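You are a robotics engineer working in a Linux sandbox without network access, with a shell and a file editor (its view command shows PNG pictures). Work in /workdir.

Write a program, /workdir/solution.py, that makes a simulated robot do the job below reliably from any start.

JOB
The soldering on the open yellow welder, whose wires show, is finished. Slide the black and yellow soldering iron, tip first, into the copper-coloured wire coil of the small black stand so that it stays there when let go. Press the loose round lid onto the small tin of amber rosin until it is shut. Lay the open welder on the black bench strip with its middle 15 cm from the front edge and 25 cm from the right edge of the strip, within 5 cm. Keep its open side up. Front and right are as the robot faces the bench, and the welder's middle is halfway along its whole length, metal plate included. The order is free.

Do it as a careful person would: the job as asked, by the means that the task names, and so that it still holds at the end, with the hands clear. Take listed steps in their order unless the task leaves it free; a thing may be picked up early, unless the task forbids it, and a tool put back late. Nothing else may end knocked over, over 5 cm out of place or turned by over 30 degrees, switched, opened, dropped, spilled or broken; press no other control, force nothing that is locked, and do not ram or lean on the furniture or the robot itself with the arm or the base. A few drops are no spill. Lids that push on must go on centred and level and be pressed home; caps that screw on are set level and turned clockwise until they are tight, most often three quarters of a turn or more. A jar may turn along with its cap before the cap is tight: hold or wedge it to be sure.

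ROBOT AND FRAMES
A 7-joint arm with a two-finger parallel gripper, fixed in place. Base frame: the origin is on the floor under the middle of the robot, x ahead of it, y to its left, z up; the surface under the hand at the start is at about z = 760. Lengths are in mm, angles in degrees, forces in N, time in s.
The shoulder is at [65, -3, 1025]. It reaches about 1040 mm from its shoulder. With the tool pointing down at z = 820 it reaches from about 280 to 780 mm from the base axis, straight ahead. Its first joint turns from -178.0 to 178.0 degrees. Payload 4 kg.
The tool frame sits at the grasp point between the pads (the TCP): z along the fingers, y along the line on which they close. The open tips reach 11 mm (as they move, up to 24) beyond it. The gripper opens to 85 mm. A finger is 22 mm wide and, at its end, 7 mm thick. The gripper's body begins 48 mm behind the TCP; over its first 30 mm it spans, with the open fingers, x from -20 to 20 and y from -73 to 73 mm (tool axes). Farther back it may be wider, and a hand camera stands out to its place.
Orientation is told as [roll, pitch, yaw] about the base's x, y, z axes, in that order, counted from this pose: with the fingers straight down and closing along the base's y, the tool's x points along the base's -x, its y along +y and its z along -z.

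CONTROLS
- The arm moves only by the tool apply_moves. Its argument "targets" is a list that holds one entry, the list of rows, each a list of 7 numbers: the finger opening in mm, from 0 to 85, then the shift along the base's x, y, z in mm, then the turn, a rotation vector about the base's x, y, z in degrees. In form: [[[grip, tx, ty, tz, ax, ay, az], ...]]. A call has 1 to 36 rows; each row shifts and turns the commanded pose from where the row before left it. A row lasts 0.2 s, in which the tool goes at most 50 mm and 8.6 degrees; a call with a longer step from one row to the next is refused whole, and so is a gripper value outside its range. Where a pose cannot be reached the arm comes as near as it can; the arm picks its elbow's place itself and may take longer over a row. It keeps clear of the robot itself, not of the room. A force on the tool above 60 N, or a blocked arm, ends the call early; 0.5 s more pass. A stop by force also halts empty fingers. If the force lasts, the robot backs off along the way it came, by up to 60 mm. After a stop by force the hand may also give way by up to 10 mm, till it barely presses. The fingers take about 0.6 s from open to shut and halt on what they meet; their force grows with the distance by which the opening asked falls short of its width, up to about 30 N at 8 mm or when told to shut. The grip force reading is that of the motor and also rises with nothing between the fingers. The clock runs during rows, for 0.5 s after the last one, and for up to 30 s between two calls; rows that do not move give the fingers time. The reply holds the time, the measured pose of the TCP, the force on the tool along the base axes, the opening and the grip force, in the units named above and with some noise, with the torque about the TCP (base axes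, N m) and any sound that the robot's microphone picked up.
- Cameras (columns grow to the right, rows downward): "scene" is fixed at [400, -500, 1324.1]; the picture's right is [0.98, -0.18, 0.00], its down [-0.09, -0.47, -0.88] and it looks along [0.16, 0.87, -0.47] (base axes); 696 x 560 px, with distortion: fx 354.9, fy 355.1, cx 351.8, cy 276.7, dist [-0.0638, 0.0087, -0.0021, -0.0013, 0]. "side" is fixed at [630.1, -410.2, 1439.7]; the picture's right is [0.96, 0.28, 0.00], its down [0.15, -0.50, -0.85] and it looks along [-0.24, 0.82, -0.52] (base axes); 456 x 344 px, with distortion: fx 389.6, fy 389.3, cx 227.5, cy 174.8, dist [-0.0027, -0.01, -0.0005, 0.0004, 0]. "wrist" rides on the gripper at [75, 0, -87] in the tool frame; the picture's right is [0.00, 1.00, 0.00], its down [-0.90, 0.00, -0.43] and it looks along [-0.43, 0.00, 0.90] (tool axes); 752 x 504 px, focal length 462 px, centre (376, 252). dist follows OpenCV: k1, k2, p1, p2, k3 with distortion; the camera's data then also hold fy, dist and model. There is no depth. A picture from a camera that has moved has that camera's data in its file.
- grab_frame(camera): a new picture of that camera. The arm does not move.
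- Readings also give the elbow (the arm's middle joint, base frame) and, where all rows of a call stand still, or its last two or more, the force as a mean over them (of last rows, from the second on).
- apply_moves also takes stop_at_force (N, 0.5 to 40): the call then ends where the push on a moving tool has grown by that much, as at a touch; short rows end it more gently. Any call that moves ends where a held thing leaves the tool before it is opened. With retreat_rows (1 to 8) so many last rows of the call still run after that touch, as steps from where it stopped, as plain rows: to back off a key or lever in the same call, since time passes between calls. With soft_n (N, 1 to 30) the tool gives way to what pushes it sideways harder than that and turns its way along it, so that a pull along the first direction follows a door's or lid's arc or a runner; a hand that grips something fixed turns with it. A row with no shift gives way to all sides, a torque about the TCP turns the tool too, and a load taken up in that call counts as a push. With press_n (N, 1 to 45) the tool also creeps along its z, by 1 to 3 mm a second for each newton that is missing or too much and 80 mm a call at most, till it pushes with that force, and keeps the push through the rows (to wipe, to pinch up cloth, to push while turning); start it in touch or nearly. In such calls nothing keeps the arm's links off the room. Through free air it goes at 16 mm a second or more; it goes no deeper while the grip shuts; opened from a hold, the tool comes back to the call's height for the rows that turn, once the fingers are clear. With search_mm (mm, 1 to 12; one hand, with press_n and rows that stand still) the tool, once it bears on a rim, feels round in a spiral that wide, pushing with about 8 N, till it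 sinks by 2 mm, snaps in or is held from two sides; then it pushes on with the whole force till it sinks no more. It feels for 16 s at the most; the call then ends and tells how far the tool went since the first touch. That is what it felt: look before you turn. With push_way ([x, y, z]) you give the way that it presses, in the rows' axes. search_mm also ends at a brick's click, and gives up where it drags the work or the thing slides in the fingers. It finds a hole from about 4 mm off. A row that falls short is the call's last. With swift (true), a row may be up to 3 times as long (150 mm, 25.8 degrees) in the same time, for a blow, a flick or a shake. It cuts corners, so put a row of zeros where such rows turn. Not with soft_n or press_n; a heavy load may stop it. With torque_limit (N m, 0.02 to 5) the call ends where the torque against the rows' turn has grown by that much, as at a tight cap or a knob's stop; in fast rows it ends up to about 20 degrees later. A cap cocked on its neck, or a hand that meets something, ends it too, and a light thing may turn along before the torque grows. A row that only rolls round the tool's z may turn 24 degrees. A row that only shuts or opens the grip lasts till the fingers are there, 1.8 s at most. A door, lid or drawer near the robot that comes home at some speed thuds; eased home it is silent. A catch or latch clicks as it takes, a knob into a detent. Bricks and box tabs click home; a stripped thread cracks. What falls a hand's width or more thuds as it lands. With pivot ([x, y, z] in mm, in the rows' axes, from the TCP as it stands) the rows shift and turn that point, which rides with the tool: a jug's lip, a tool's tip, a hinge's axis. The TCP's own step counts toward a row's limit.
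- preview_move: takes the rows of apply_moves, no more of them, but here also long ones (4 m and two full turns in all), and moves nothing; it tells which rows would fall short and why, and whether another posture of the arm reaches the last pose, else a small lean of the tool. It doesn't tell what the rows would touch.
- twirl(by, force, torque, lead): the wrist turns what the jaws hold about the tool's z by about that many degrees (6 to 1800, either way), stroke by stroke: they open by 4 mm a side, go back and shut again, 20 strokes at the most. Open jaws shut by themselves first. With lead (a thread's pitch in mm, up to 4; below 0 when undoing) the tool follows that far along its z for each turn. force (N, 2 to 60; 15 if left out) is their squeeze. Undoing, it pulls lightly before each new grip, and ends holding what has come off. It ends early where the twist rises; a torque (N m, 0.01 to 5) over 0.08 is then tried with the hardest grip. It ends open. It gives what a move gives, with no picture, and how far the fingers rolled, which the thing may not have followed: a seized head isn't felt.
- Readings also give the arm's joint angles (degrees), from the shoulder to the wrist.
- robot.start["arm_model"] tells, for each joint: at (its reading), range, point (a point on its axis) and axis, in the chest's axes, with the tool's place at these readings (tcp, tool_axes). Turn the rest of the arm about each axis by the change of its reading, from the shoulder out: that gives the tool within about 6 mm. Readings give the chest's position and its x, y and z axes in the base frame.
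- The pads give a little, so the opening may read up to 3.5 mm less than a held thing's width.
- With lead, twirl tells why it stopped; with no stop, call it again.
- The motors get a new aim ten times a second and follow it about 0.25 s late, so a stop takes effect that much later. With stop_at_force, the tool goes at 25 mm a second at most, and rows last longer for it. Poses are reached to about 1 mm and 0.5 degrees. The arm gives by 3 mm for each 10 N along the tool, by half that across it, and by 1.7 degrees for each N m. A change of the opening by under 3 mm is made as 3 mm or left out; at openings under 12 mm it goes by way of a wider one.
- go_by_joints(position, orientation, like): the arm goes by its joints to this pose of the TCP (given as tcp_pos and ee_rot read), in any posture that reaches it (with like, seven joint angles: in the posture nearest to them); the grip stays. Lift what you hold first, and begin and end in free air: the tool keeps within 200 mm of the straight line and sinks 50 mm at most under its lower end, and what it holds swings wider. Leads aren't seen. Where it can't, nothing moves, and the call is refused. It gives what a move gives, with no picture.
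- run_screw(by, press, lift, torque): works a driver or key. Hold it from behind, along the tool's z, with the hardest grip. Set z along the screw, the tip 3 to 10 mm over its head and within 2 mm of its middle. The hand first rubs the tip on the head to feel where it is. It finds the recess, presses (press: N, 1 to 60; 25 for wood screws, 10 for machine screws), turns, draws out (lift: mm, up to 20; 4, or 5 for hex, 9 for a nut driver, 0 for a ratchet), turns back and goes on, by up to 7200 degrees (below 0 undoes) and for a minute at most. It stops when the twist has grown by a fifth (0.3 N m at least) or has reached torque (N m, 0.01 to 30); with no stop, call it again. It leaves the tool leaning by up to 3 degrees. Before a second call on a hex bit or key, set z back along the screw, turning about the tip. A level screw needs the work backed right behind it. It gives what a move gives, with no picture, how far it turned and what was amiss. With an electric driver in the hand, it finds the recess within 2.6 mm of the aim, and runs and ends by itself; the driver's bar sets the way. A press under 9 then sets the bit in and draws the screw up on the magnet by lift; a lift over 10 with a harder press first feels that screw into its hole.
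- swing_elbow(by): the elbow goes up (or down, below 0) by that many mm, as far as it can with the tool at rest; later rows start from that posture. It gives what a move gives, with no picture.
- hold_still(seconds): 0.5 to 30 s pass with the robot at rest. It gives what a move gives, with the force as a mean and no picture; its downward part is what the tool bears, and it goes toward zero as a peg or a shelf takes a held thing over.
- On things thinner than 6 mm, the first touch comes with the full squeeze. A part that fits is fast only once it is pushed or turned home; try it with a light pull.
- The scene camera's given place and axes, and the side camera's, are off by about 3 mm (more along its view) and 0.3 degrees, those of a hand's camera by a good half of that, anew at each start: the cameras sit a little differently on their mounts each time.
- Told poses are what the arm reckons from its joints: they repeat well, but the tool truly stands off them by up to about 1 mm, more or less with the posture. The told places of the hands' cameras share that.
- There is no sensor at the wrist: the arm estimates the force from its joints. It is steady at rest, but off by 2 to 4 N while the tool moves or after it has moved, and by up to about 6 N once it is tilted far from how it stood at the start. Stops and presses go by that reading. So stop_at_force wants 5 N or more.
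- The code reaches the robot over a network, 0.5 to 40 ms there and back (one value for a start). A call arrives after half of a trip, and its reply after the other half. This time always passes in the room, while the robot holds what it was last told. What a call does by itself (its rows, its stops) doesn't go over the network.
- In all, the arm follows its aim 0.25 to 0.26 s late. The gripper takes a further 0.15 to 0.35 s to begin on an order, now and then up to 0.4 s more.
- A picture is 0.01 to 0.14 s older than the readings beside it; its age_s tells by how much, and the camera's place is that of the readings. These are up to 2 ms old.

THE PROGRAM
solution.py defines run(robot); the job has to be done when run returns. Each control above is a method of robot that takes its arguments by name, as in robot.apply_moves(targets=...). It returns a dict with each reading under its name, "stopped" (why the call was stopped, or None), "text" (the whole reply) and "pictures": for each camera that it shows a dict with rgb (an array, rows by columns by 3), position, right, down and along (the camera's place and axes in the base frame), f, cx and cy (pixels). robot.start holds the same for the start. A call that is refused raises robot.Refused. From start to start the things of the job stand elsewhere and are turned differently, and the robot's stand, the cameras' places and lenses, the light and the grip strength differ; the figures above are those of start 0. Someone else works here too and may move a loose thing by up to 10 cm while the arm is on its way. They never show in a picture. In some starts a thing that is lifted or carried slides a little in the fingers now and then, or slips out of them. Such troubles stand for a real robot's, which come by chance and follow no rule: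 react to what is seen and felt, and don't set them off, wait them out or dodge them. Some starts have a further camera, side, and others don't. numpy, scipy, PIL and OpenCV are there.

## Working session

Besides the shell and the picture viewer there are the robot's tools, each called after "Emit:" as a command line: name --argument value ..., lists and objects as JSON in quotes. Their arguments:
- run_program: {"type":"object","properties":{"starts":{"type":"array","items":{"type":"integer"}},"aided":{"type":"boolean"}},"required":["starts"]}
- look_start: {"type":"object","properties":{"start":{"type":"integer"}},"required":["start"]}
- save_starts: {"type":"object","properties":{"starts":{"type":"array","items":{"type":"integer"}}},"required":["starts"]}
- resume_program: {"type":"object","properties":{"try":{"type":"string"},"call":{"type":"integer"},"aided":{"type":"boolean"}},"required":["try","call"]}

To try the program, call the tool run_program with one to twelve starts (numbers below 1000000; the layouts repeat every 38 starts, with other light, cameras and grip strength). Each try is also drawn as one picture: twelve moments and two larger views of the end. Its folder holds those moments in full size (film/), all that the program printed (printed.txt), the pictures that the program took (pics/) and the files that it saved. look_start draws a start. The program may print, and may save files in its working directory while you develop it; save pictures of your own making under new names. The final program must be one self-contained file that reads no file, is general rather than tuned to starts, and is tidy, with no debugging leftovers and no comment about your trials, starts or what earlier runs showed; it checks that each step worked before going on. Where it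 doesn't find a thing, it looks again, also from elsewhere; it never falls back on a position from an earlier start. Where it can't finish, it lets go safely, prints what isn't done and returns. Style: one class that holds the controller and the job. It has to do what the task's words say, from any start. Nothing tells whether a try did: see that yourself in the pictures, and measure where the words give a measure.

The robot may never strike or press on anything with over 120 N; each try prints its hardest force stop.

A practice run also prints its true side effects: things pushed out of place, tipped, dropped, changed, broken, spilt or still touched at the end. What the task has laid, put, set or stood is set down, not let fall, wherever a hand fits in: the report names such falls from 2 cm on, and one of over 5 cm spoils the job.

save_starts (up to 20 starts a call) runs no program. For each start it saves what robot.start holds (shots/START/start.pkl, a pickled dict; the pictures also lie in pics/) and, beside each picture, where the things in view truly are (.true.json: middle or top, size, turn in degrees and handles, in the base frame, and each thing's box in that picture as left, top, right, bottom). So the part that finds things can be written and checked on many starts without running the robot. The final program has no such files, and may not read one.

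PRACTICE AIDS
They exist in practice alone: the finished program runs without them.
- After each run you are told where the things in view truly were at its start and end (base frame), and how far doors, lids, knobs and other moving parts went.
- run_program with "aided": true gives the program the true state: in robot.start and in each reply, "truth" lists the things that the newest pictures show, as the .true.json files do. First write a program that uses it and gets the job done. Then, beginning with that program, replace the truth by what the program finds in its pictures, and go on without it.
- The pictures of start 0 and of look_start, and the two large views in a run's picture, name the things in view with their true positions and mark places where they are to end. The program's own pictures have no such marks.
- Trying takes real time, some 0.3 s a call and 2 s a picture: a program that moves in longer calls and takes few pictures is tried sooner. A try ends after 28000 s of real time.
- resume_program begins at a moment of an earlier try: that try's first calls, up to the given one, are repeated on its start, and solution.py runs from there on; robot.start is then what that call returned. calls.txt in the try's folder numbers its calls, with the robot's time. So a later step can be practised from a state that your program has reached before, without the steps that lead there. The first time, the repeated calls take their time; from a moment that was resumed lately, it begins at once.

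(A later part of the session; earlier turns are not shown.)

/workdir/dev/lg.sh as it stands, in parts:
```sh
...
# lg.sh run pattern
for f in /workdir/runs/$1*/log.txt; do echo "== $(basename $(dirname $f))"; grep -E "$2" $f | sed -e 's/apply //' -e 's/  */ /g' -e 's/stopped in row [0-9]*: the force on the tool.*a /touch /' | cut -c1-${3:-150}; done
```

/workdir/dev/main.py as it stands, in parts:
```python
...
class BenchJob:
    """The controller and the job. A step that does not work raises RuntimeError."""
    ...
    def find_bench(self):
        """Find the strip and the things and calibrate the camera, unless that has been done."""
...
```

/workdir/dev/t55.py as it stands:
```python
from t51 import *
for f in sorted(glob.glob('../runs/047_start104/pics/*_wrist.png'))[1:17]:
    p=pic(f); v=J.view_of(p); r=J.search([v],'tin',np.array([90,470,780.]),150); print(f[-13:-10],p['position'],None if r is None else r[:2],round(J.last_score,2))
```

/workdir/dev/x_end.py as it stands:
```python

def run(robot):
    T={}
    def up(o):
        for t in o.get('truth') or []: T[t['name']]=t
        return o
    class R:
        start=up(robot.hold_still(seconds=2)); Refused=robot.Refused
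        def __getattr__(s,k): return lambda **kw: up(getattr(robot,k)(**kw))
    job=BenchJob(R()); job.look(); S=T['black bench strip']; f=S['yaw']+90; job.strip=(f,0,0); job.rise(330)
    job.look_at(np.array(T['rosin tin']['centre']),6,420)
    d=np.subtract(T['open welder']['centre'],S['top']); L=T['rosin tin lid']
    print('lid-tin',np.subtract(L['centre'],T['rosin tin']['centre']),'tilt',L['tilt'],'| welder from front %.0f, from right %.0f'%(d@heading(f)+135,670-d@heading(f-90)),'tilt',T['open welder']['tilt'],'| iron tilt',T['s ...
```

Emit:
resume_program --try "047_start112" --call 122 --aided true

```text
start 112: the program ran to its end; ended at 185 s after 6 calls; force stops 0; side effects: none; picture: runs/056_start112/film.png
truly, at the start (base frame, mm): soldering iron middle [426.0, 254.0, 773.0], turned 54.0 degrees; iron stand coil top [283.0, 494.0, 795.0], turned -136.0 degrees; rosin tin middle [122.0, 432.0, 770.0], turned 85.0 degrees; open welder middle [611.0, 294.0, 786.0], turned -34.0 degrees; black bench strip top [152.0, 491.0, 760.0], turned -45.0 degrees; iron stand middle [262.0, 474.0, 804.0], turned -45.0 degrees; short screw middle [449.0, 442.0, 762.0], turned -25.0 degrees; heater plate middle [287.0, 629.0, 771.0], turned -47.0 degrees; rosin tin lid middle [21.0, 544.0, 764.0], turned -45.0 degrees; long-nose pliers middle [481.0, 529.0, 766.0], turned 10.0 degrees; pliers handle middle [453.0, 551.0, 766.0], turned to 0.0 degrees (shut 0.0, open 28.0); heater plate middle [349.0, 665.0, 771.0], turned -45.0 degrees
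truly, at the end (base frame, mm): soldering iron middle [230.0, 443.0, 840.0], turned -49.0 degrees; iron stand coil top [283.0, 495.0, 795.0], turned -136.0 degrees; rosin tin middle [122.0, 437.0, 770.0], turned 86.0 degrees; open welder middle [467.0, 182.0, 786.0], turned -34.0 degrees; black bench strip top [152.0, 491.0, 760.0], turned -45.0 degrees; rosin tin lid middle [122.0, 437.0, 779.0], turned -57.0 degrees; iron stand middle [261.0, 474.0, 804.0], turned -45.0 degrees; heater plate middle [287.0, 629.0, 771.0], turned -47.0 degrees
truly, parts that move: pliers handle turns from 0 (shut) to 28 (open) degrees: 0 at the start, 0 to 0 on the way, 0 at the end; iron socket switch turns from -12 (shut) to 12 (open) degrees: -12 at the start, -12 to -12 on the way, -12 at the end
lid-tin [0. 0. 9.] tilt 0 | welder from front 139, from right 229 tilt 7 | iron tilt 60
```

Emit:
resume_program --try "047_start114" --call 149 --aided true

```text
start 114: the program ran to its end; ended at 209 s after 6 calls; force stops 0; side effects: nut tipped; picture: runs/057_start114/film.png
truly, at the start (base frame, mm): soldering iron middle [462.0, 290.0, 773.0], turned 54.0 degrees; iron stand coil top [318.0, 530.0, 795.0], turned -136.0 degrees; rosin tin middle [125.0, 513.0, 770.0], turned -166.0 degrees; open welder middle [646.0, 330.0, 786.0], turned -34.0 degrees; black bench strip top [187.0, 527.0, 760.0], turned -45.0 degrees; iron cord middle [714.0, 538.0, 1037.0]; stripped cord end middle [690.0, 242.0, 763.0], turned 162.0 degrees; short screw middle [484.0, 478.0, 762.0], turned -25.0 degrees; solder wire middle [660.0, 431.0, 761.0], turned -45.0 degrees; housing screw middle [613.0, 476.0, 762.0], turned 85.0 degrees; cord tail middle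 [745.0, 233.0, 766.0]; housing screw middle [602.0, 492.0, 762.0], turned 42.0 degrees; short screw middle [585.0, 503.0, 762.0], turned -49.0 degrees; short screw middle [650.0, 482.0, 762.0], turned -28.0 degrees; long-nose pliers middle [516.0, 564.0, 766.0], turned 10.0 degrees; iron stand middle [297.0, 509.0, 804.0], turned -45.0 degrees
truly, at the end (base frame, mm): soldering iron middle [265.0, 479.0, 840.0], turned -50.0 degrees; iron stand coil top [318.0, 531.0, 795.0], turned -136.0 degrees; rosin tin middle [125.0, 519.0, 770.0], turned -164.0 degrees; open welder middle [506.0, 221.0, 786.0], turned -34.0 degrees; black bench strip top [187.0, 527.0, 760.0], turned -45.0 degrees; rosin tin lid middle [125.0, 519.0, 779.0], turned -82.0 degrees; iron stand middle [297.0, 510.0, 804.0], turned -45.0 degrees; heater plate middle [322.0, 664.0, 771.0], turned -47.0 degrees
truly, parts that move: pliers handle turns from 0 (shut) to 28 (open) degrees: 0 at the start, 0 to 0 on the way, 0 at the end
lid-tin [0. 0. 9.] tilt 0 | welder from front 144, from right 228 tilt 7 | iron tilt 60
```

```bash
cd /workdir/dev; grep -H NUTS ../runs/*/log.txt | sed 's/..\/runs\///; s/\/log.txt//' | cut -c1-150; cat x_nut.py; cat ../runs/02[4567]*/printed.txt | cut -c1-220 | head -40
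```

```text
015_start0:NUTS before 0:0/0/0 1:0/0/0 2:0/0/0 3:1/0/0 4:0/0/0 5:0/0/0
015_start0:NUTS after 0:0/0/0 1:0/0/0 2:0/0/0 3:0/1/0 4:0/0/0 5:0/0/0
015_start11:NUTS before 0:1/0/0 1:0/0/0 2:1/0/0 3:0/0/0 4:1/0/0 5:1/0/0
015_start11:NUTS after 0:1/0/0 1:1/0/0 2:1/0/0 3:1/1/0 4:1/0/0 5:1/0/0
015_start12:NUTS before 0:1/0/0 1:0/0/0 2:0/0/0 3:0/0/0 4:1/0/0 5:0/0/0
015_start12:NUTS after 0:1/0/0 1:1/0/0 2:0/0/0 3:0/4/0 4:1/0/0 5:0/0/0
015_start13:NUTS before 0:0/0/0 1:0/0/0 2:0/0/0 3:1/0/0 4:0/0/0 5:0/0/0
015_start13:NUTS after 0:0/0/0 1:0/0/0 2:1/0/0 3:0/0/0 4:0/0/0 5:0/0/0
015_start14:NUTS before 0:0/0/0 1:0/0/0 2:0/0/0 3:0/0/0 4:1/0/0 5:0/0/0
015_start14:NUTS after 0:0/0/0 1:0/0/0 2:0/0/0 3:0/1/0 4:1/0/0 5:0/0/0
015_start16:NUTS before 0:0/0/0 1:0/0/0 2:0/0/0 3:1/0/0 4:0/0/0 5:0/0/0
015_start16:NUTS after 0:0/0/0 1:0/0/0 2:0/0/0 3:0/1/0 4:0/0/0 5:0/0/0
015_start17:NUTS before 0:0/0/0 1:0/0/0 2:1/0/0 3:1/0/0 4:0/0/0 5:1/0/0
015_start17:NUTS after 0:2/2/0 1:1/1/0 2:1/0/0 3:2/2/0 4:0/0/0 5:1/0/0
015_start5:NUTS before 0:0/0/0 1:0/0/0 2:0/0/0 3:0/0/0 4:1/0/0 5:0/0/0
015_start5:NUTS after 0:2/2/0 1:0/-1/0 2:1/1/0 3:5/9/36 4:1/0/0 5:0/0/0

def run(robot):
    T={t['name']:t for t in robot.start['truth']}; log=open('log.txt','w'); N=[]
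    job=BenchJob(robot)
    def watch(tag,n):
        out=[]
        for _ in range(n):
            c=0
            for t in robot.hold_still(seconds=2.5 if n>1 else 0.5)['truth']:
                if t['name']=='open welder': z=t['centre'][2]
                if t['name']!='nut': continue
                v=np.r_[t['centre'],t['yaw'],t['tilt']]; k=[i for i,m in enumerate(N) if np.linalg.norm(m[:3]-v[:3])<4]
                if k: c+=np.abs(N[k[0]]-v).sum(); N[k[0]]=v
                else: N.append(v)
            out.append(int(c))
        print(tag,z,*out,end=' | ',file=log,flush=True)
    t=T['open welder']; welder=np.r_[t['centre'],t['yaw'],0]; cage=placed(welder,[-32,WELDER_AXIS,-1]); axes=hand_axes(welder[3],15)
    job.look_from(np.r_[welder[:2]-40,1070],35,24); job.hover(cage,axes,65); job.look(); watch('pre',1)
    job.move(cage,axes,12); job.set_opening(0); job.move(cage+10*UP,axes,6); job.move(cage,axes,6); job.set_opening(85)
    watch('open',26)
    job.set_opening(58); job.run_rows(np.zeros((2,6))); job.move(cage+22*UP,axes,6); watch('soft',14)
Setback: the iron was not found.
Setback: the iron was not found.
Setback: the iron was not found.
Setback: the iron was not found.
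Setback: the iron was not found.
Setback: the iron was not found.
Setback: the iron was not found.
Setback: the iron was not found.
Setback: the iron was not found.
Setback: the iron was not found.
Setback: the iron was not found.
Setback: the iron was not found.
Setback: the iron was not found.
Not done: the soldering iron is not in its stand.
t 1064.6 calls 535 pics 178 cpu 139
Setback: a finger came down on something at the iron.
Setback: the arm met something.
Setback: the arm met something.
Setback: a finger came down on something at the iron.
Setback: a finger came down on something at the iron.
Setback: a finger came down on something at the iron.
Setback: a finger came down on something at the iron.
Setback: a finger came down on something at the iron.
Setback: a finger came down on something at the iron.
Setback: a finger came down on something at the iron.
Setback: a finger came down on something at the iron.
Setback: a finger came down on something at the iron.
Setback: a finger came down on something at the iron.
Not done: the soldering iron is not in its stand.
t 438.7 calls 215 pics 46 cpu 17
Setback: the iron had to be laid down for a better grip.
Done: the tin is shut, the iron is in its stand and the welder is in its place.
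t 370.2 calls 95 pics 26 cpu 18
Setback: the iron had to be laid down for a better grip.
Done: the tin is shut, the iron is in its stand and the welder is in its place.
t 265.8 calls 87 pics 24 cpu 11
```

View /workdir/runs/047_start114/film.png

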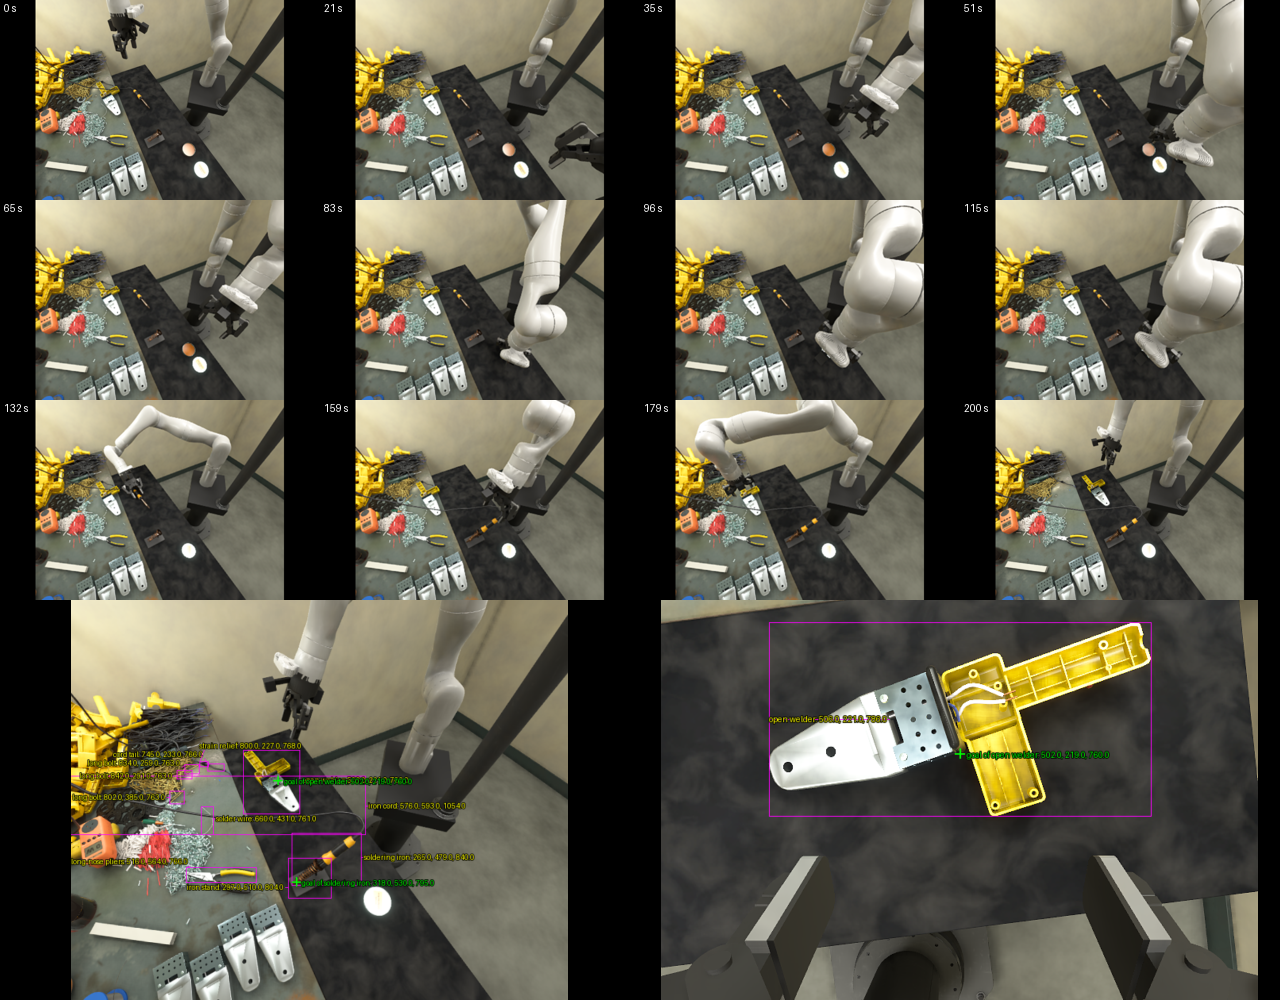

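```bash
cd /workdir/runs; for d in 01[3467]_*; do echo "== $d"; [ -f $d/log.txt ] && head -c 700 $d/log.txt; echo; head -c 400 $d/printed.txt; done; tail -22 016_start0/solution.py | cut -c1-220
```

```text
== 013_start0

{(763.0, 414.0, 761.0): (-149.0, 0), (768.0, 408.0, 761.0): (-112.0, 0), (763.0, 432.0, 761.0): (110.0, 0), (775.0, 433.0, 761.0): (68.0, 0), (760.0, 458.0, 761.0): (-109.0, 0), (743.0, 474.0, 761.0): (67.0, 0)}
== 014_start5

[83.2, 7.7, -1.3, 97.0, 18.1, 52.4, -39.9] [71.9, 55.0, 1442.1]
every row is in reach
t: 19.5
tcp_pos: [171.7, 484.7, 1087.8]
ee_rot: [-0.2, 27.8, -127.0]
contact_force: [5.1, 2.2, 1.3]
ft_torque: [-0.39, 0.78, 0.18]
gripper_width: 85.0
gripper_force: 0.0
joint angles: [87.7, 8.9, 2.2, 95.6, 17.7, 52.8, -40.5]
elbow: [67.8, 65.1, 1440.1]
joints allow a turn about the tool's z of: [60.0, -220.0]
ch== 016_start0
pre 786.0 0 | open 786.0 0 0 0 0 0 0 0 0 0 0 | held 807.0 0 0 0 0 0 0 0 0 0 0 | open 786.0 0 0 0 0 | 
== 016_start14
pre 786.0 0 | open 786.0 0 0 0 0 0 0 0 0 0 0 | held 807.0 1 0 0 0 0 0 0 1 7 0 | open 786.0 0 2 28 38 | 
== 016_start17
pre 786.0 0 | open 786.0 0 0 0 0 0 0 0 0 0 0 | held 808.0 0 0 0 0 0 0 15 17 123 0 | open 786.0 0 0 0 0 | 
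== 016_start5
pre 786.0 0 | open 786.0 0 0 0 0 0 0 0 0 0 0 | held 807.0 1 0 0 0 0 0 0 9 21 22 | open 786.0 28 19 31 28 | 
== 017_start0
pre 786.0 0 | open 786.0 0 0 0 0 0 0 0 0 0 0 0 0 0 0 0 0 0 0 0 0 0 0 0 0 0 0 | soft 808.0 0 0 0 0 0 0 0 0 17 53 33 0 0 0 | 
== 017_start14
pre 786.0 0 | open 786.0 0 0 0 0 0 0 0 0 0 0 0 0 0 0 0 0 0 0 0 0 0 0 0 0 0 0 | soft 808.0 0 0 0 0 0 0 0 0 0 0 0 0 0 0 | 
== 017_start17
pre 786.0 0 | open 786.0 0 0 0 0 0 0 0 0 0 0 0 0 0 0 0 0 0 0 0 0 0 0 0 0 0 0 | soft 809.0 0 0 0 0 0 0 0 0 0 0 0 0 0 0 | 
== 017_start5
pre 786.0 0 | open 786.0 0 0 0 0 0 0 0 0 0 0 0 0 0 0 0 0 0 0 0 0 0 0 0 0 0 0 | soft 807.0 2 0 0 0 0 0 0 0 0 0 0 0 0 0 | 

def run(robot):
    T={t['name']:t for t in robot.start['truth']}; log=open('log.txt','w'); N=[]
    job=BenchJob(robot)
    def watch(tag,n):
        out=[]
        for _ in range(n):
            c=0
            for t in robot.hold_still(seconds=2.5 if n>1 else 0.5)['truth']:
                if t['name']=='open welder': z=t['centre'][2]
                if t['name']!='nut': continue
                v=np.r_[t['centre'],t['yaw'],t['tilt']]; k=[i for i,m in enumerate(N) if np.linalg.norm(m[:3]-v[:3])<4]
                if k: c+=np.abs(N[k[0]]-v).sum(); N[k[0]]=v
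                else: N.append(v)
            out.append(int(c))
        print(tag,z,*out,end=' | ',file=log,flush=True)
    t=T['open welder']; welder=np.r_[t['centre'],t['yaw'],0]; cage=placed(welder,[-32,WELDER_AXIS,-1]); axes=hand_axes(welder[3],15)
    job.look_from(np.r_[welder[:2]-40,1070],35,24); job.hover(cage,axes,65); job.look(); watch('pre',1)
    job.move(cage,axes,12); job.set_opening(0); job.move(cage+10*UP,axes,6); job.move(cage,axes,6); job.set_opening(85)
    watch('open',10)
    job.set_opening(0); job.move(cage+22*UP,axes,6); watch('held',10)
    job.move(cage,axes,6); job.set_opening(85); watch('open',4)
```

```bash
cd /workdir/dev; ls ../runs/047_start114/pics/*wrist.png | tail -6; tail -22 ../runs/047_start114/calls.txt | tr '\n' ';'; python3 - <<'E'
import cv2,glob,numpy as np
fs=sorted(glob.glob('../runs/047_start114/pics/*wrist.png'))[-3:-1]
cv2.imwrite('/workdir/pics/a.png',np.hstack([cv2.imread(f) for f in fs]))
E
```

```text
../runs/047_start114/pics/144_wrist.png
../runs/047_start114/pics/151_wrist.png
../runs/047_start114/pics/156_wrist.png
../runs/047_start114/pics/159_wrist.png
../runs/047_start114/pics/164_wrist.png
../runs/047_start114/pics/177_wrist.png
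128 161.3 s apply_moves;129 166.4 s go_by_joints;130 167.1 s apply_moves;131 167.1 s grab_frame;132 175.0 s go_by_joints;133 175.7 s apply_moves;134 175.7 s grab_frame;135 175.9 s preview_move;136 178.6 s apply_moves;137 179.7 s apply_moves;138 179.7 s grab_frame;139 183.1 s apply_moves;140 184.8 s apply_moves;141 186.3 s apply_moves;142 188.2 s apply_moves;143 189.9 s apply_moves;144 191.4 s apply_moves;145 192.9 s apply_moves;146 194.2 s apply_moves;147 199.5 s go_by_joints;148 200.2 s apply_moves;149 200.2 s grab_frame;
```

View /workdir/pics/a.png

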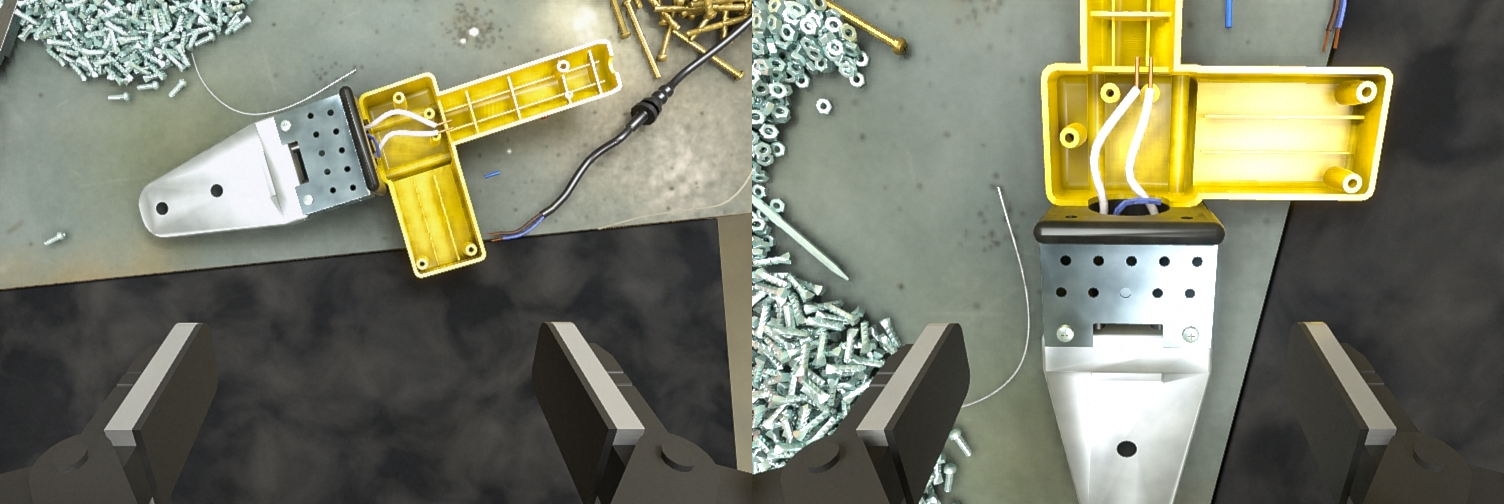

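```bash
cd /workdir/dev; sed -i "s/    job.look_at(np.array(T\['rosin tin'\]\['centre'\]),6,420)/    job.look_at(np.array(T['rosin tin']['centre'])+[90,0,0],-6,420)/" x_end.py; cat main.py x_end.py > ../solution.py; tail -4 x_end.py | cut -c1-100
```

```text
    job=BenchJob(R()); job.look(); S=T['black bench strip']; f=S['yaw']+90; job.strip=(f,0,0); job.r
    job.look_at(np.array(T['rosin tin']['centre'])+[90,0,0],-6,420)
    d=np.subtract(T['open welder']['centre'],S['top']); L=T['rosin tin lid']
    print('lid-tin',np.subtract(L['centre'],T['rosin tin']['centre']),'tilt',L['tilt'],'| welder fro
```

Emit:
resume_program --try "047_start104" --call 127 --aided true

```text
start 104: the program ran to its end; ended at 184 s after 6 calls; force stops 0; side effects: none; picture: runs/058_start104/film.png
truly, at the start (base frame, mm): soldering iron middle [426.0, 254.0, 773.0], turned 54.0 degrees; iron stand coil top [283.0, 494.0, 795.0], turned -136.0 degrees; rosin tin middle [108.0, 472.0, 770.0], turned -100.0 degrees; open welder middle [611.0, 294.0, 786.0], turned -34.0 degrees; black bench strip top [152.0, 491.0, 760.0], turned -45.0 degrees; iron cord middle [679.0, 502.0, 1037.0]; short screw middle [449.0, 442.0, 762.0], turned -25.0 degrees; short screw middle [550.0, 467.0, 762.0], turned -49.0 degrees; housing screw middle [578.0, 441.0, 762.0], turned 85.0 degrees; housing screw middle [567.0, 457.0, 762.0], turned 42.0 degrees; long-nose pliers middle [481.0, 529.0, 766.0], turned 10.0 degrees; solder wire middle [625.0, 395.0, 761.0], turned -45.0 degrees; iron stand middle [262.0, 474.0, 804.0], turned -45.0 degrees; short screw middle [615.0, 447.0, 762.0], turned -28.0 degrees; pliers handle middle [453.0, 551.0, 766.0], turned to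 0.0 degrees (shut 0.0, open 28.0); stripped cord end middle [655.0, 206.0, 763.0], turned 162.0 degrees
truly, at the end (base frame, mm): soldering iron middle [230.0, 443.0, 840.0], turned -48.0 degrees; iron stand coil top [283.0, 495.0, 795.0], turned -136.0 degrees; rosin tin middle [51.0, 473.0, 770.0], turned -114.0 degrees; open welder middle [470.0, 187.0, 786.0], turned -34.0 degrees; black bench strip top [152.0, 491.0, 760.0], turned -45.0 degrees; rosin tin lid middle [51.0, 473.0, 779.0], turned -55.0 degrees; iron stand middle [261.0, 474.0, 804.0], turned -45.0 degrees; heater plate middle [287.0, 629.0, 771.0], turned -47.0 degrees; iron cord middle [543.0, 557.0, 1058.0]; heater plate middle [349.0, 665.0, 771.0], turned -45.0 degrees; short screw middle [449.0, 442.0, 762.0], turned -25.0 degrees
truly, parts that move: pliers handle turns from 0 (shut) to 28 (open) degrees: 0 at the start, 0 to 0 on the way, -0 at the end
lid-tin [0. 0. 9.] tilt 0 | welder from front 145, from right 230 tilt 7 | iron tilt 60
```

```bash
cd /workdir/dev; cp sol_v3.py ../solution.py; cmp ../solution.py ../runs/047_start104/solution.py && echo same
```

```text
same
```

Emit:
run_program --starts '[116,117,118,119,120,121,122,123,124,125,126,127]'

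```text
start 116: the program ran to its end; ended at 175 s after 122 calls; force stops 0; side effects: none; picture: runs/059_start116/film.png
truly, at the start (base frame, mm): soldering iron middle [462.0, 290.0, 773.0], turned 54.0 degrees; iron stand coil top [318.0, 530.0, 795.0], turned -136.0 degrees; rosin tin middle [270.0, 341.0, 770.0], turned 117.0 degrees; open welder middle [646.0, 330.0, 786.0], turned -34.0 degrees; black bench strip top [187.0, 527.0, 760.0], turned -45.0 degrees; iron stand middle [297.0, 509.0, 804.0], turned -45.0 degrees; short screw middle [484.0, 478.0, 762.0], turned -25.0 degrees; long-nose pliers middle [516.0, 564.0, 766.0], turned 10.0 degrees; pliers handle middle [488.0, 587.0, 766.0], turned to 0.0 degrees (shut 0.0, open 28.0); housing screw middle [613.0, 476.0, 762.0], turned 85.0 degrees; solder wire middle [660.0, 431.0, 761.0], turned -45.0 degrees; heater plate middle [322.0, 664.0, 771.0], turned -47.0 degrees; iron cord middle [714.0, 538.0, 1037.0]
truly, at the end (base frame, mm): soldering iron middle [265.0, 479.0, 840.0], turned -50.0 degrees; iron stand coil top [318.0, 530.0, 795.0], turned -136.0 degrees; rosin tin middle [273.0, 346.0, 770.0], turned 117.0 degrees; open welder middle [501.0, 220.0, 786.0], turned -34.0 degrees; black bench strip top [187.0, 527.0, 760.0], turned -45.0 degrees; rosin tin lid middle [273.0, 346.0, 779.0], turned -77.0 degrees; cord tail middle [745.0, 233.0, 766.0]; strain relief middle [800.0, 227.0, 768.0], turned -6.0 degrees; iron stand middle [297.0, 509.0, 804.0], turned -45.0 degrees; long-nose pliers middle [516.0, 564.0, 766.0], turned 10.0 degrees; iron cord middle [576.0, 593.0, 1054.0]
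truly, parts that move: pliers handle turns from 0 (shut) to 28 (open) degrees: 0 at the start, 0 to 0 on the way, 0 at the end; driver bit turns from 0 (shut) to 360 (open) degrees: -0 at the start, -0 to -0 on the way, -0 at the end
Done: the tin is shut, the iron is in its stand and the welder is in its place.

start 117: the program ran to its end; ended at 210 s after 141 calls; force stops 0; side effects: none; picture: runs/059_start117/film.png
truly, at the start (base frame, mm): soldering iron middle [481.0, -122.0, 773.0], turned 9.0 degrees; iron stand coil top [550.0, 149.0, 795.0], turned 179.0 degrees; rosin tin middle [451.0, 484.0, 770.0], turned 32.0 degrees; open welder middle [640.0, -224.0, 786.0], turned -79.0 degrees; black bench strip top [455.0, 240.0, 760.0], turned -90.0 degrees; short screw middle [630.0, -5.0, 762.0], turned -70.0 degrees; iron cord middle [835.0, -125.0, 1037.0]; solder wire middle [722.0, -163.0, 761.0], turned -90.0 degrees; housing screw middle [721.0, -97.0, 762.0], turned 40.0 degrees; short screw middle [719.0, -59.0, 762.0], turned -94.0 degrees; housing screw middle [724.0, -78.0, 762.0], turned -3.0 degrees; iron stand middle [520.0, 150.0, 804.0], turned -90.0 degrees; long-nose pliers middle [714.0, 33.0, 766.0], turned -35.0 degrees; stripped cord end middle [609.0, -318.0, 763.0], turned 117.0 degrees; short screw middle [750.0, -119.0, 762.0], turned -73.0 degrees; pliers handle middle [710.0, 70.0, 766.0], turned to 0.0 degrees (shut 0.0, open 28.0)
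truly, at the end (base frame, mm): soldering iron middle [476.0, 151.0, 840.0], turned -94.0 degrees; iron stand coil top [550.0, 150.0, 795.0], turned 179.0 degrees; rosin tin middle [455.0, 489.0, 770.0], turned 32.0 degrees; open welder middle [460.0, -201.0, 786.0], turned -78.0 degrees; black bench strip top [455.0, 240.0, 760.0], turned -90.0 degrees; stripped cord end middle [609.0, -318.0, 763.0], turned 117.0 degrees; cord tail middle [641.0, -363.0, 766.0]; strain relief middle [676.0, -405.0, 768.0], turned -51.0 degrees; iron stand middle [520.0, 150.0, 804.0], turned -90.0 degrees; long-nose pliers middle [714.0, 33.0, 766.0], turned -35.0 degrees; long bolt middle [722.0, -407.0, 763.0], turned 19.0 degrees; long bolt middle [791.0, -271.0, 763.0], turned 161.0 degrees; iron cord middle [780.0, 16.0, 1055.0]
truly, parts that move: pliers handle turns from 0 (shut) to 28 (open) degrees: 0 at the start, 0 to 0 on the way, 0 at the end
Setback: the iron slipped out of the fingers.
Done: the tin is shut, the iron is in its stand and the welder is in its place.

start 118: the program ran to its end; ended at 176 s after 122 calls; force stops 0; side effects: none; picture: runs/059_start118/film.png
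truly, at the start (base frame, mm): soldering iron middle [531.0, -122.0, 773.0], turned 9.0 degrees; iron stand coil top [600.0, 149.0, 795.0], turned 179.0 degrees; rosin tin middle [584.0, 435.0, 770.0], turned 99.0 degrees; open welder middle [690.0, -224.0, 786.0], turned -79.0 degrees; black bench strip top [505.0, 240.0, 760.0], turned -90.0 degrees; iron stand middle [570.0, 150.0, 804.0], turned -90.0 degrees; short screw middle [680.0, -5.0, 762.0], turned -70.0 degrees; long-nose pliers middle [764.0, 33.0, 766.0], turned -35.0 degrees; heater plate middle [698.0, 241.0, 771.0], turned -92.0 degrees; pliers handle middle [760.0, 70.0, 766.0], turned to 0.0 degrees (shut 0.0, open 28.0); rosin tin lid middle [450.0, 370.0, 764.0], turned -90.0 degrees; short screw middle [769.0, -59.0, 762.0], turned -94.0 degrees; heater plate middle [766.0, 223.0, 771.0], turned -91.0 degrees; housing screw middle [774.0, -78.0, 762.0], turned -3.0 degrees; housing screw middle [771.0, -97.0, 762.0], turned 40.0 degrees
truly, at the end (base frame, mm): soldering iron middle [526.0, 151.0, 840.0], turned -97.0 degrees; iron stand coil top [600.0, 150.0, 795.0], turned 179.0 degrees; rosin tin middle [589.0, 439.0, 770.0], turned 99.0 degrees; open welder middle [512.0, -202.0, 786.0], turned -79.0 degrees; black bench strip top [505.0, 240.0, 760.0], turned -90.0 degrees; stripped cord end middle [659.0, -318.0, 763.0], turned 117.0 degrees; cord tail middle [691.0, -363.0, 766.0]; strain relief middle [726.0, -405.0, 768.0], turned -51.0 degrees; iron stand middle [570.0, 150.0, 804.0], turned -90.0 degrees; long-nose pliers middle [764.0, 33.0, 766.0], turned -35.0 degrees; long bolt middle [772.0, -407.0, 763.0], turned 19.0 degrees; iron cord middle [826.0, 12.0, 1054.0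]; long bolt middle [841.0, -271.0, 763.0], turned 161.0 degrees; long bolt middle [801.0, -390.0, 763.0], turned -167.0 degrees
truly, parts that move: pliers handle turns from 0 (shut) to 28 (open) degrees: 0 at the start, 0 to 0 on the way, 0 at the end
Done: the tin is shut, the iron is in its stand and the welder is in its place.

start 119: the program ran to its end; ended at 317 s after 208 calls; force stops 0; side effects: none; picture: runs/059_start119/film.png
truly, at the start (base frame, mm): soldering iron middle [462.0, 290.0, 773.0], turned 54.0 degrees; iron stand coil top [318.0, 530.0, 795.0], turned -136.0 degrees; rosin tin middle [210.0, 637.0, 770.0], turned -119.0 degrees; open welder middle [646.0, 330.0, 786.0], turned -34.0 degrees; black bench strip top [187.0, 527.0, 760.0], turned -45.0 degrees; iron stand middle [297.0, 509.0, 804.0], turned -45.0 degrees; rosin tin lid middle [56.0, 580.0, 764.0], turned -45.0 degrees; heater plate middle [322.0, 664.0, 771.0], turned -47.0 degrees; short screw middle [484.0, 478.0, 762.0], turned -25.0 degrees; long-nose pliers middle [516.0, 564.0, 766.0], turned 10.0 degrees
truly, at the end (base frame, mm): soldering iron middle [265.0, 479.0, 840.0], turned -52.0 degrees; iron stand coil top [318.0, 530.0, 795.0], turned -136.0 degrees; rosin tin middle [211.0, 643.0, 770.0], turned -119.0 degrees; open welder middle [505.0, 220.0, 786.0], turned -34.0 degrees; black bench strip top [187.0, 527.0, 760.0], turned -45.0 degrees; stripped cord end middle [690.0, 242.0, 763.0], turned 162.0 degrees; cord tail middle [745.0, 233.0, 766.0]; solder wire middle [660.0, 431.0, 761.0], turned -45.0 degrees; strain relief middle [800.0, 227.0, 768.0], turned -6.0 degrees; iron stand middle [297.0, 509.0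, 804.0], turned -45.0 degrees; long-nose pliers middle [516.0, 564.0, 766.0], turned 10.0 degrees; long bolt middle [834.0, 259.0, 763.0], turned 64.0 degrees; long bolt middle [786.0, 404.0, 763.0], turned -154.0 degrees; iron cord middle [573.0, 601.0, 1055.0]
truly, parts that move: pliers handle turns from 0 (shut) to 28 (open) degrees: 0 at the start, 0 to 0 on the way, 0 at the end
Setback: the iron slipped out of the fingers.
Setback: a pose was out of reach.
Setback: the iron had to be laid down for a better grip.
Setback: the iron slipped out of the fingers.
Setback: the iron slipped out of the fingers.
Done: the tin is shut, the iron is in its stand and the welder is in its place.

start 120: the program ran to its end; ended at 30 s after 36 calls; force stops 0; side effects: none; picture: runs/059_start120/film.png
truly, at the start (base frame, mm): soldering iron middle [391.0, 290.0, 773.0], turned 54.0 degrees; iron stand coil top [247.0, 530.0, 795.0], turned -136.0 degrees; rosin tin middle [116.0, 643.0, 770.0], turned -90.0 degrees; open welder middle [575.0, 330.0, 786.0], turned -34.0 degrees; black bench strip top [116.0, 527.0, 760.0], turned -45.0 degrees; rosin tin lid middle [-14.0, 580.0, 764.0], turned -45.0 degrees
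truly, at the end (base frame, mm): soldering iron middle [391.0, 290.0, 773.0], turned 54.0 degrees; iron stand coil top [247.0, 530.0, 795.0], turned -136.0 degrees; rosin tin middle [116.0, 643.0, 770.0], turned -90.0 degrees; open welder middle [575.0, 330.0, 786.0], turned -34.0 degrees; black bench strip top [116.0, 527.0, 760.0], turned -45.0 degrees; rosin tin lid middle [-14.0, 580.0, 764.0], turned -45.0 degrees
Setback: the arm met something.
Setback: the arm met something.
Setback: the arm met something.
Setback: the arm met something.
Setback: the arm met something.
Setback: the arm met something.
Setback: the arm met something.
Setback: the arm met something.
Setback: the arm met something.
Setback: the arm met something.
Setback: the arm met something.
Setback: the arm met something.
Setback: the arm met something.
Setback: the arm met something.
Setback: the arm met something.
Setback: the arm met something.
Setback: the arm met something.
Setback: the arm met something.
Setback: the arm met something.
Setback: the arm met something.
Setback: the arm met something.
Setback: the arm met something.
Setback: the arm met something.
Setback: the arm met something.
Setback: the arm met something.
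Setback: the arm met something.
Setback: the arm met something.
Setback: the arm met something.
Setback: the arm met something.
Setback: the arm met something.
Setback: the arm met something.
Setback: the arm met something.
Setback: the arm met something.
Setback: the arm met something.
Setback: the arm met something.
Setback: the arm met something.
Not done: the rosin tin is not shut.
Not done: the soldering iron is not in its stand.
Not done: the open welder is not in its place.

start 121: the program ran to its end; ended at 170 s after 122 calls; force stops 0; side effects: none; picture: runs/059_start121/film.png
truly, at the start (base frame, mm): soldering iron middle [426.0, 254.0, 773.0], turned 54.0 degrees; iron stand coil top [283.0, 495.0, 795.0], turned -136.0 degrees; rosin tin middle [206.0, 307.0, 770.0], turned 162.0 degrees; open welder middle [611.0, 294.0, 786.0], turned -34.0 degrees; black bench strip top [152.0, 491.0, 760.0], turned -45.0 degrees; rosin tin lid middle [21.0, 544.0, 764.0], turned -45.0 degrees; iron stand middle [261.0, 474.0, 804.0], turned -45.0 degrees
truly, at the end (base frame, mm): soldering iron middle [230.0, 443.0, 840.0], turned -51.0 degrees; iron stand coil top [283.0, 495.0, 795.0], turned -136.0 degrees; rosin tin middle [209.0, 312.0, 770.0], turned 160.0 degrees; open welder middle [468.0, 183.0, 786.0], turned -34.0 degrees; black bench strip top [152.0, 491.0, 760.0], turned -45.0 degrees; rosin tin lid middle [209.0, 312.0, 779.0], turned -75.0 degrees; stripped cord end middle [655.0, 206.0, 763.0], turned 162.0 degrees; cord tail middle [710.0, 197.0, 766.0]; solder wire middle [625.0, 396.0, 761.0], turned -45.0 degrees; strain relief middle [765.0, 192.0, 768.0], turned -6.0 degrees; iron stand middle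 [261.0, 474.0, 804.0], turned -45.0 degrees; long-nose pliers middle [481.0, 529.0, 766.0], turned 10.0 degrees; long bolt middle [799.0, 223.0, 763.0], turned 64.0 degrees; iron cord middle [541.0, 557.0, 1054.0]; long bolt middle [751.0, 368.0, 763.0], turned -154.0 degrees
truly, parts that move: pliers handle turns from 0 (shut) to 28 (open) degrees: 0 at the start, 0 to 0 on the way, 0 at the end
Done: the tin is shut, the iron is in its stand and the welder is in its place.

start 122: the program ran to its end; ended at 171 s after 123 calls; force stops 0; side effects: none; picture: runs/059_start122/film.png
truly, at the start (base frame, mm): soldering iron middle [532.0, 290.0, 773.0], turned 54.0 degrees; iron stand coil top [389.0, 530.0, 795.0], turned -136.0 degrees; rosin tin middle [186.0, 680.0, 770.0], turned -143.0 degrees; open welder middle [717.0, 330.0, 786.0], turned -34.0 degrees; black bench strip top [258.0, 527.0, 760.0], turned -45.0 degrees; iron stand middle [368.0, 509.0, 804.0], turned -45.0 degrees; rosin tin lid middle [127.0, 580.0, 764.0], turned -45.0 degrees; short screw middle [555.0, 477.0, 762.0], turned -25.0 degrees; heater plate middle [393.0, 664.0, 771.0], turned -47.0 degrees
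truly, at the end (base frame, mm): soldering iron middle [336.0, 478.0, 840.0], turned -50.0 degrees; iron stand coil top [389.0, 530.0, 795.0], turned -136.0 degrees; rosin tin middle [186.0, 684.0, 770.0], turned -143.0 degrees; open welder middle [571.0, 224.0, 786.0], turned -34.0 degrees; black bench strip top [258.0, 527.0, 760.0], turned -45.0 degrees; stripped cord end middle [761.0, 241.0, 763.0], turned 162.0 degrees; cord tail middle [816.0, 232.0, 766.0]; strain relief middle [871.0, 227.0, 768.0], turned -6.0 degrees; iron stand middle [368.0, 509.0, 804.0], turned -45.0 degrees; long-nose pliers middle [587.0, 564.0, 766.0], turned 10.0 degrees; iron cord middle [647.0, 593.0, 1054.0]; long bolt middle [905.0, 258.0, 763.0], turned 64.0 degrees; pliers handle middle [559.0, 587.0, 766.0], turned to -0.0 degrees (shut 0.0, open 28.0)
truly, parts that move: pliers handle turns from 0 (shut) to 28 (open) degrees: 0 at the start, 0 to 0 on the way, -0 at the end
Done: the tin is shut, the iron is in its stand and the welder is in its place.

start 123: the program ran to its end; ended at 169 s after 123 calls; force stops 0; side effects: none; picture: runs/059_start123/film.png
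truly, at the start (base frame, mm): soldering iron middle [497.0, 255.0, 773.0], turned 54.0 degrees; iron stand coil top [354.0, 495.0, 795.0], turned -136.0 degrees; rosin tin middle [271.0, 368.0, 770.0], turned 20.0 degrees; open welder middle [681.0, 294.0, 786.0], turned -34.0 degrees; black bench strip top [223.0, 492.0, 760.0], turned -45.0 degrees; rosin tin lid middle [92.0, 545.0, 764.0], turned -45.0 degrees; iron stand middle [332.0, 474.0, 804.0], turned -45.0 degrees
truly, at the end (base frame, mm): soldering iron middle [300.0, 444.0, 840.0], turned -48.0 degrees; iron stand coil top [353.0, 496.0, 795.0], turned -135.0 degrees; rosin tin middle [275.0, 374.0, 770.0], turned 20.0 degrees; open welder middle [540.0, 188.0, 786.0], turned -34.0 degrees; black bench strip top [223.0, 492.0, 760.0], turned -45.0 degrees; stripped cord end middle [726.0, 206.0, 763.0], turned 162.0 degrees; rosin tin lid middle [275.0, 374.0, 779.0], turned -72.0 degrees; cord tail middle [781.0, 197.0, 766.0]; strain relief middle [835.0, 192.0, 768.0], turned -6.0 degrees; iron stand middle [332.0, 475.0, 804.0], turned -44.0 degrees; long-nose pliers middle [552.0, 529.0, 766.0], turned 10.0 degrees; long bolt middle [869.0, 223.0, 763.0], turned 64.0 degrees; iron cord middle [614.0, 557.0, 1058.0]; long bolt middle [821.0, 368.0, 763.0], turned -154.0 degrees; pliers handle middle [523.0, 551.0, 766.0], turned to -0.0 degrees (shut 0.0, open 28.0); long bolt middle [837.0, 349.0, 763.0], turned -104.0 degrees
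truly, parts that move: pliers handle turns from 0 (shut) to 28 (open) degrees: 0 at the start, 0 to 0 on the way, -0 at the end
Done: the tin is shut, the iron is in its stand and the welder is in its place.

start 124: the program ran to its end; ended at 175 s after 124 calls; force stops 0; side effects: none; picture: runs/059_start124/film.png
truly, at the start (base frame, mm): soldering iron middle [461.0, 361.0, 773.0], turned 54.0 degrees; iron stand coil top [318.0, 601.0, 795.0], turned -136.0 degrees; rosin tin middle [203.0, 616.0, 770.0], turned 128.0 degrees; open welder middle [646.0, 401.0, 786.0], turned -34.0 degrees; black bench strip top [187.0, 598.0, 760.0], turned -45.0 degrees
truly, at the end (base frame, mm): soldering iron middle [265.0, 549.0, 840.0], turned -50.0 degrees; iron stand coil top [318.0, 601.0, 795.0], turned -136.0 degrees; rosin tin middle [201.0, 620.0, 770.0], turned 127.0 degrees; open welder middle [501.0, 293.0, 786.0], turned -33.0 degrees; black bench strip top [187.0, 598.0, 760.0], turned -45.0 degrees; cord tail middle [745.0, 303.0, 766.0]; strain relief middle [800.0, 298.0, 768.0], turned -6.0 degrees; iron stand middle [297.0, 580.0, 804.0], turned -45.0 degrees; long-nose pliers middle [516.0, 635.0, 766.0], turned 10.0 degrees; iron cord middle [576.0, 663.0, 1055.0]
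truly, parts that move: pliers handle turns from 0 (shut) to 28 (open) degrees: 0 at the start, 0 to 0 on the way, 0 at the end
Done: the tin is shut, the iron is in its stand and the welder is in its place.

start 125: the program ran to its end; ended at 174 s after 123 calls; force stops 0; side effects: none; picture: runs/059_start125/film.png
truly, at the start (base frame, mm): soldering iron middle [426.0, 325.0, 773.0], turned 54.0 degrees; iron stand coil top [283.0, 565.0, 795.0], turned -136.0 degrees; rosin tin middle [69.0, 695.0, 770.0], turned -124.0 degrees; open welder middle [611.0, 365.0, 786.0], turned -34.0 degrees; black bench strip top [152.0, 562.0, 760.0], turned -45.0 degrees; iron stand middle [262.0, 544.0, 804.0], turned -45.0 degrees; short screw middle [449.0, 513.0, 762.0], turned -25.0 degrees; iron cord middle [679.0, 573.0, 1037.0]; long-nose pliers middle [481.0, 599.0, 766.0], turned 10.0 degrees
truly, at the end (base frame, mm): soldering iron middle [230.0, 514.0, 840.0], turned -49.0 degrees; iron stand coil top [283.0, 565.0, 795.0], turned -136.0 degrees; rosin tin middle [68.0, 701.0, 770.0], turned -126.0 degrees; open welder middle [470.0, 256.0, 786.0], turned -34.0 degrees; black bench strip top [152.0, 562.0, 760.0], turned -45.0 degrees; stripped cord end middle [655.0, 277.0, 763.0], turned 162.0 degrees; cord tail middle [710.0, 268.0, 766.0]; solder wire middle [625.0, 466.0, 761.0], turned -45.0 degrees; strain relief middle [765.0, 262.0, 768.0], turned -6.0 degrees; iron stand middle [261.0, 545.0, 804.0], turned -45.0 degrees; long-nose pliers middle [481.0, 599.0, 766.0], turned 10.0 degrees; long bolt middle [799.0, 294.0, 763.0], turned 64.0 degrees; iron cord middle [543.0, 627.0, 1058.0]; long bolt middle [751.0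, 439.0, 763.0], turned -154.0 degrees; long bolt middle [807.0, 326.0, 763.0], turned -122.0 degrees; long bolt middle [819.0, 255.0, 763.0], turned -85.0 degrees
truly, parts that move: pliers handle turns from 0 (shut) to 28 (open) degrees: 0 at the start, 0 to 0 on the way, 0 at the end
Done: the tin is shut, the iron is in its stand and the welder is in its place.

start 126: the program ran to its end; ended at 176 s after 123 calls; force stops 0; side effects: none; picture: runs/059_start126/film.png
truly, at the start (base frame, mm): soldering iron middle [462.0, 219.0, 773.0], turned 54.0 degrees; iron stand coil top [318.0, 459.0, 795.0], turned -136.0 degrees; rosin tin middle [340.0, 330.0, 770.0], turned -132.0 degrees; open welder middle [646.0, 259.0, 786.0], turned -34.0 degrees; black bench strip top [187.0, 456.0, 760.0], turned -45.0 degrees; stripped cord end middle [690.0, 171.0, 763.0], turned 162.0 degrees; cord tail middle [745.0, 162.0, 766.0]
truly, at the end (base frame, mm): soldering iron middle [265.0, 408.0, 840.0], turned -50.0 degrees; iron stand coil top [318.0, 459.0, 795.0], turned -136.0 degrees; rosin tin middle [342.0, 336.0, 770.0], turned -131.0 degrees; open welder middle [503.0, 150.0, 786.0], turned -34.0 degrees; black bench strip top [187.0, 456.0, 760.0], turned -45.0 degrees; rosin tin lid middle [342.0, 336.0, 779.0], turned -50.0 degrees; stripped cord end middle [690.0, 171.0, 763.0], turned 162.0 degrees; cord tail middle [745.0, 162.0, 766.0]; strain relief middle [800.0, 156.0, 768.0], turned -6.0 degrees; iron stand middle [297.0, 439.0, 804.0], turned -45.0 degrees; long-nose pliers middle [516.0, 493.0, 766.0], turned 10.0 degrees; iron cord middle [576.0, 522.0, 1054.0]; long bolt middle [834.0, 188.0, 763.0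], turned 64.0 degrees; pliers handle middle [488.0, 516.0, 766.0], turned to -0.0 degrees (shut 0.0, open 28.0)
truly, parts that move: pliers handle turns from 0 (shut) to 28 (open) degrees: 0 at the start, 0 to 0 on the way, -0 at the end
Done: the tin is shut, the iron is in its stand and the welder is in its place.

start 127: the program ran to its end; ended at 172 s after 122 calls; force stops 0; side effects: none; picture: runs/059_start127/film.png
truly, at the start (base frame, mm): soldering iron middle [532.0, 290.0, 773.0], turned 54.0 degrees; iron stand coil top [389.0, 530.0, 795.0], turned -136.0 degrees; rosin tin middle [296.0, 579.0, 770.0], turned -12.0 degrees; open welder middle [717.0, 330.0, 786.0], turned -34.0 degrees; black bench strip top [258.0, 527.0, 760.0], turned -45.0 degrees; rosin tin lid middle [127.0, 580.0, 764.0], turned -45.0 degrees; iron stand middle [368.0, 509.0, 804.0], turned -45.0 degrees
truly, at the end (base frame, mm): soldering iron middle [336.0, 479.0, 840.0], turned -51.0 degrees; iron stand coil top [389.0, 530.0, 795.0], turned -136.0 degrees; rosin tin middle [298.0, 584.0, 770.0], turned -11.0 degrees; open welder middle [577.0, 219.0, 786.0], turned -34.0 degrees; black bench strip top [258.0, 527.0, 760.0], turned -45.0 degrees; stripped cord end middle [761.0, 241.0, 763.0], turned 162.0 degrees; cord tail middle [816.0, 232.0, 766.0]; solder wire middle [731.0, 431.0, 761.0], turned -45.0 degrees; strain relief middle [871.0, 227.0, 768.0], turned -6.0 degrees; iron stand middle [368.0, 509.0, 804.0], turned -45.0 degrees; long-nose pliers middle [587.0, 564.0, 766.0], turned 10.0 degrees; long bolt middle [905.0, 258.0, 763.0], turned 64.0 degrees; iron cord middle [647.0, 593.0, 1054.0]; long bolt middle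 [857.0, 403.0, 763.0], turned -154.0 degrees; long bolt middle [913.0, 291.0, 763.0], turned -122.0 degrees; long bolt middle [873.0, 385.0, 763.0], turned -104.0 degrees
truly, parts that move: pliers handle turns from 0 (shut) to 28 (open) degrees: 0 at the start, 0 to 0 on the way, 0 at the end
Done: the tin is shut, the iron is in its stand and the welder is in its place.
```

```bash
cd /workdir/dev; head -8 ../runs/059_start120/calls.txt; cat > x_first.py <<'E'

def run(robot):
    class R:
        start=robot.start; Refused=robot.Refused
        def __getattr__(s,k):
            def call(**kw):
                o=getattr(robot,k)(**kw)
                if k!='grab_frame': print(k,{a:np.round(b) for a,b in kw.items()} if k=='go_by_joints' else '',o['text'][:900])
                return o
            return call
    print(robot.start['text'][:500]); print(robot.start['arm_model'])
    job=BenchJob(R())
    for _ in range(2):
        try: job.find_bench()
        except RuntimeError as e: print(e)
E
cat main.py x_first.py > ../solution.py
```

```text
1 1.2 s go_by_joints
2 2.1 s go_by_joints
3 2.9 s go_by_joints
4 3.7 s go_by_joints
5 4.5 s go_by_joints
6 5.3 s go_by_joints
7 6.1 s go_by_joints
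8 6.9 s go_by_joints
```

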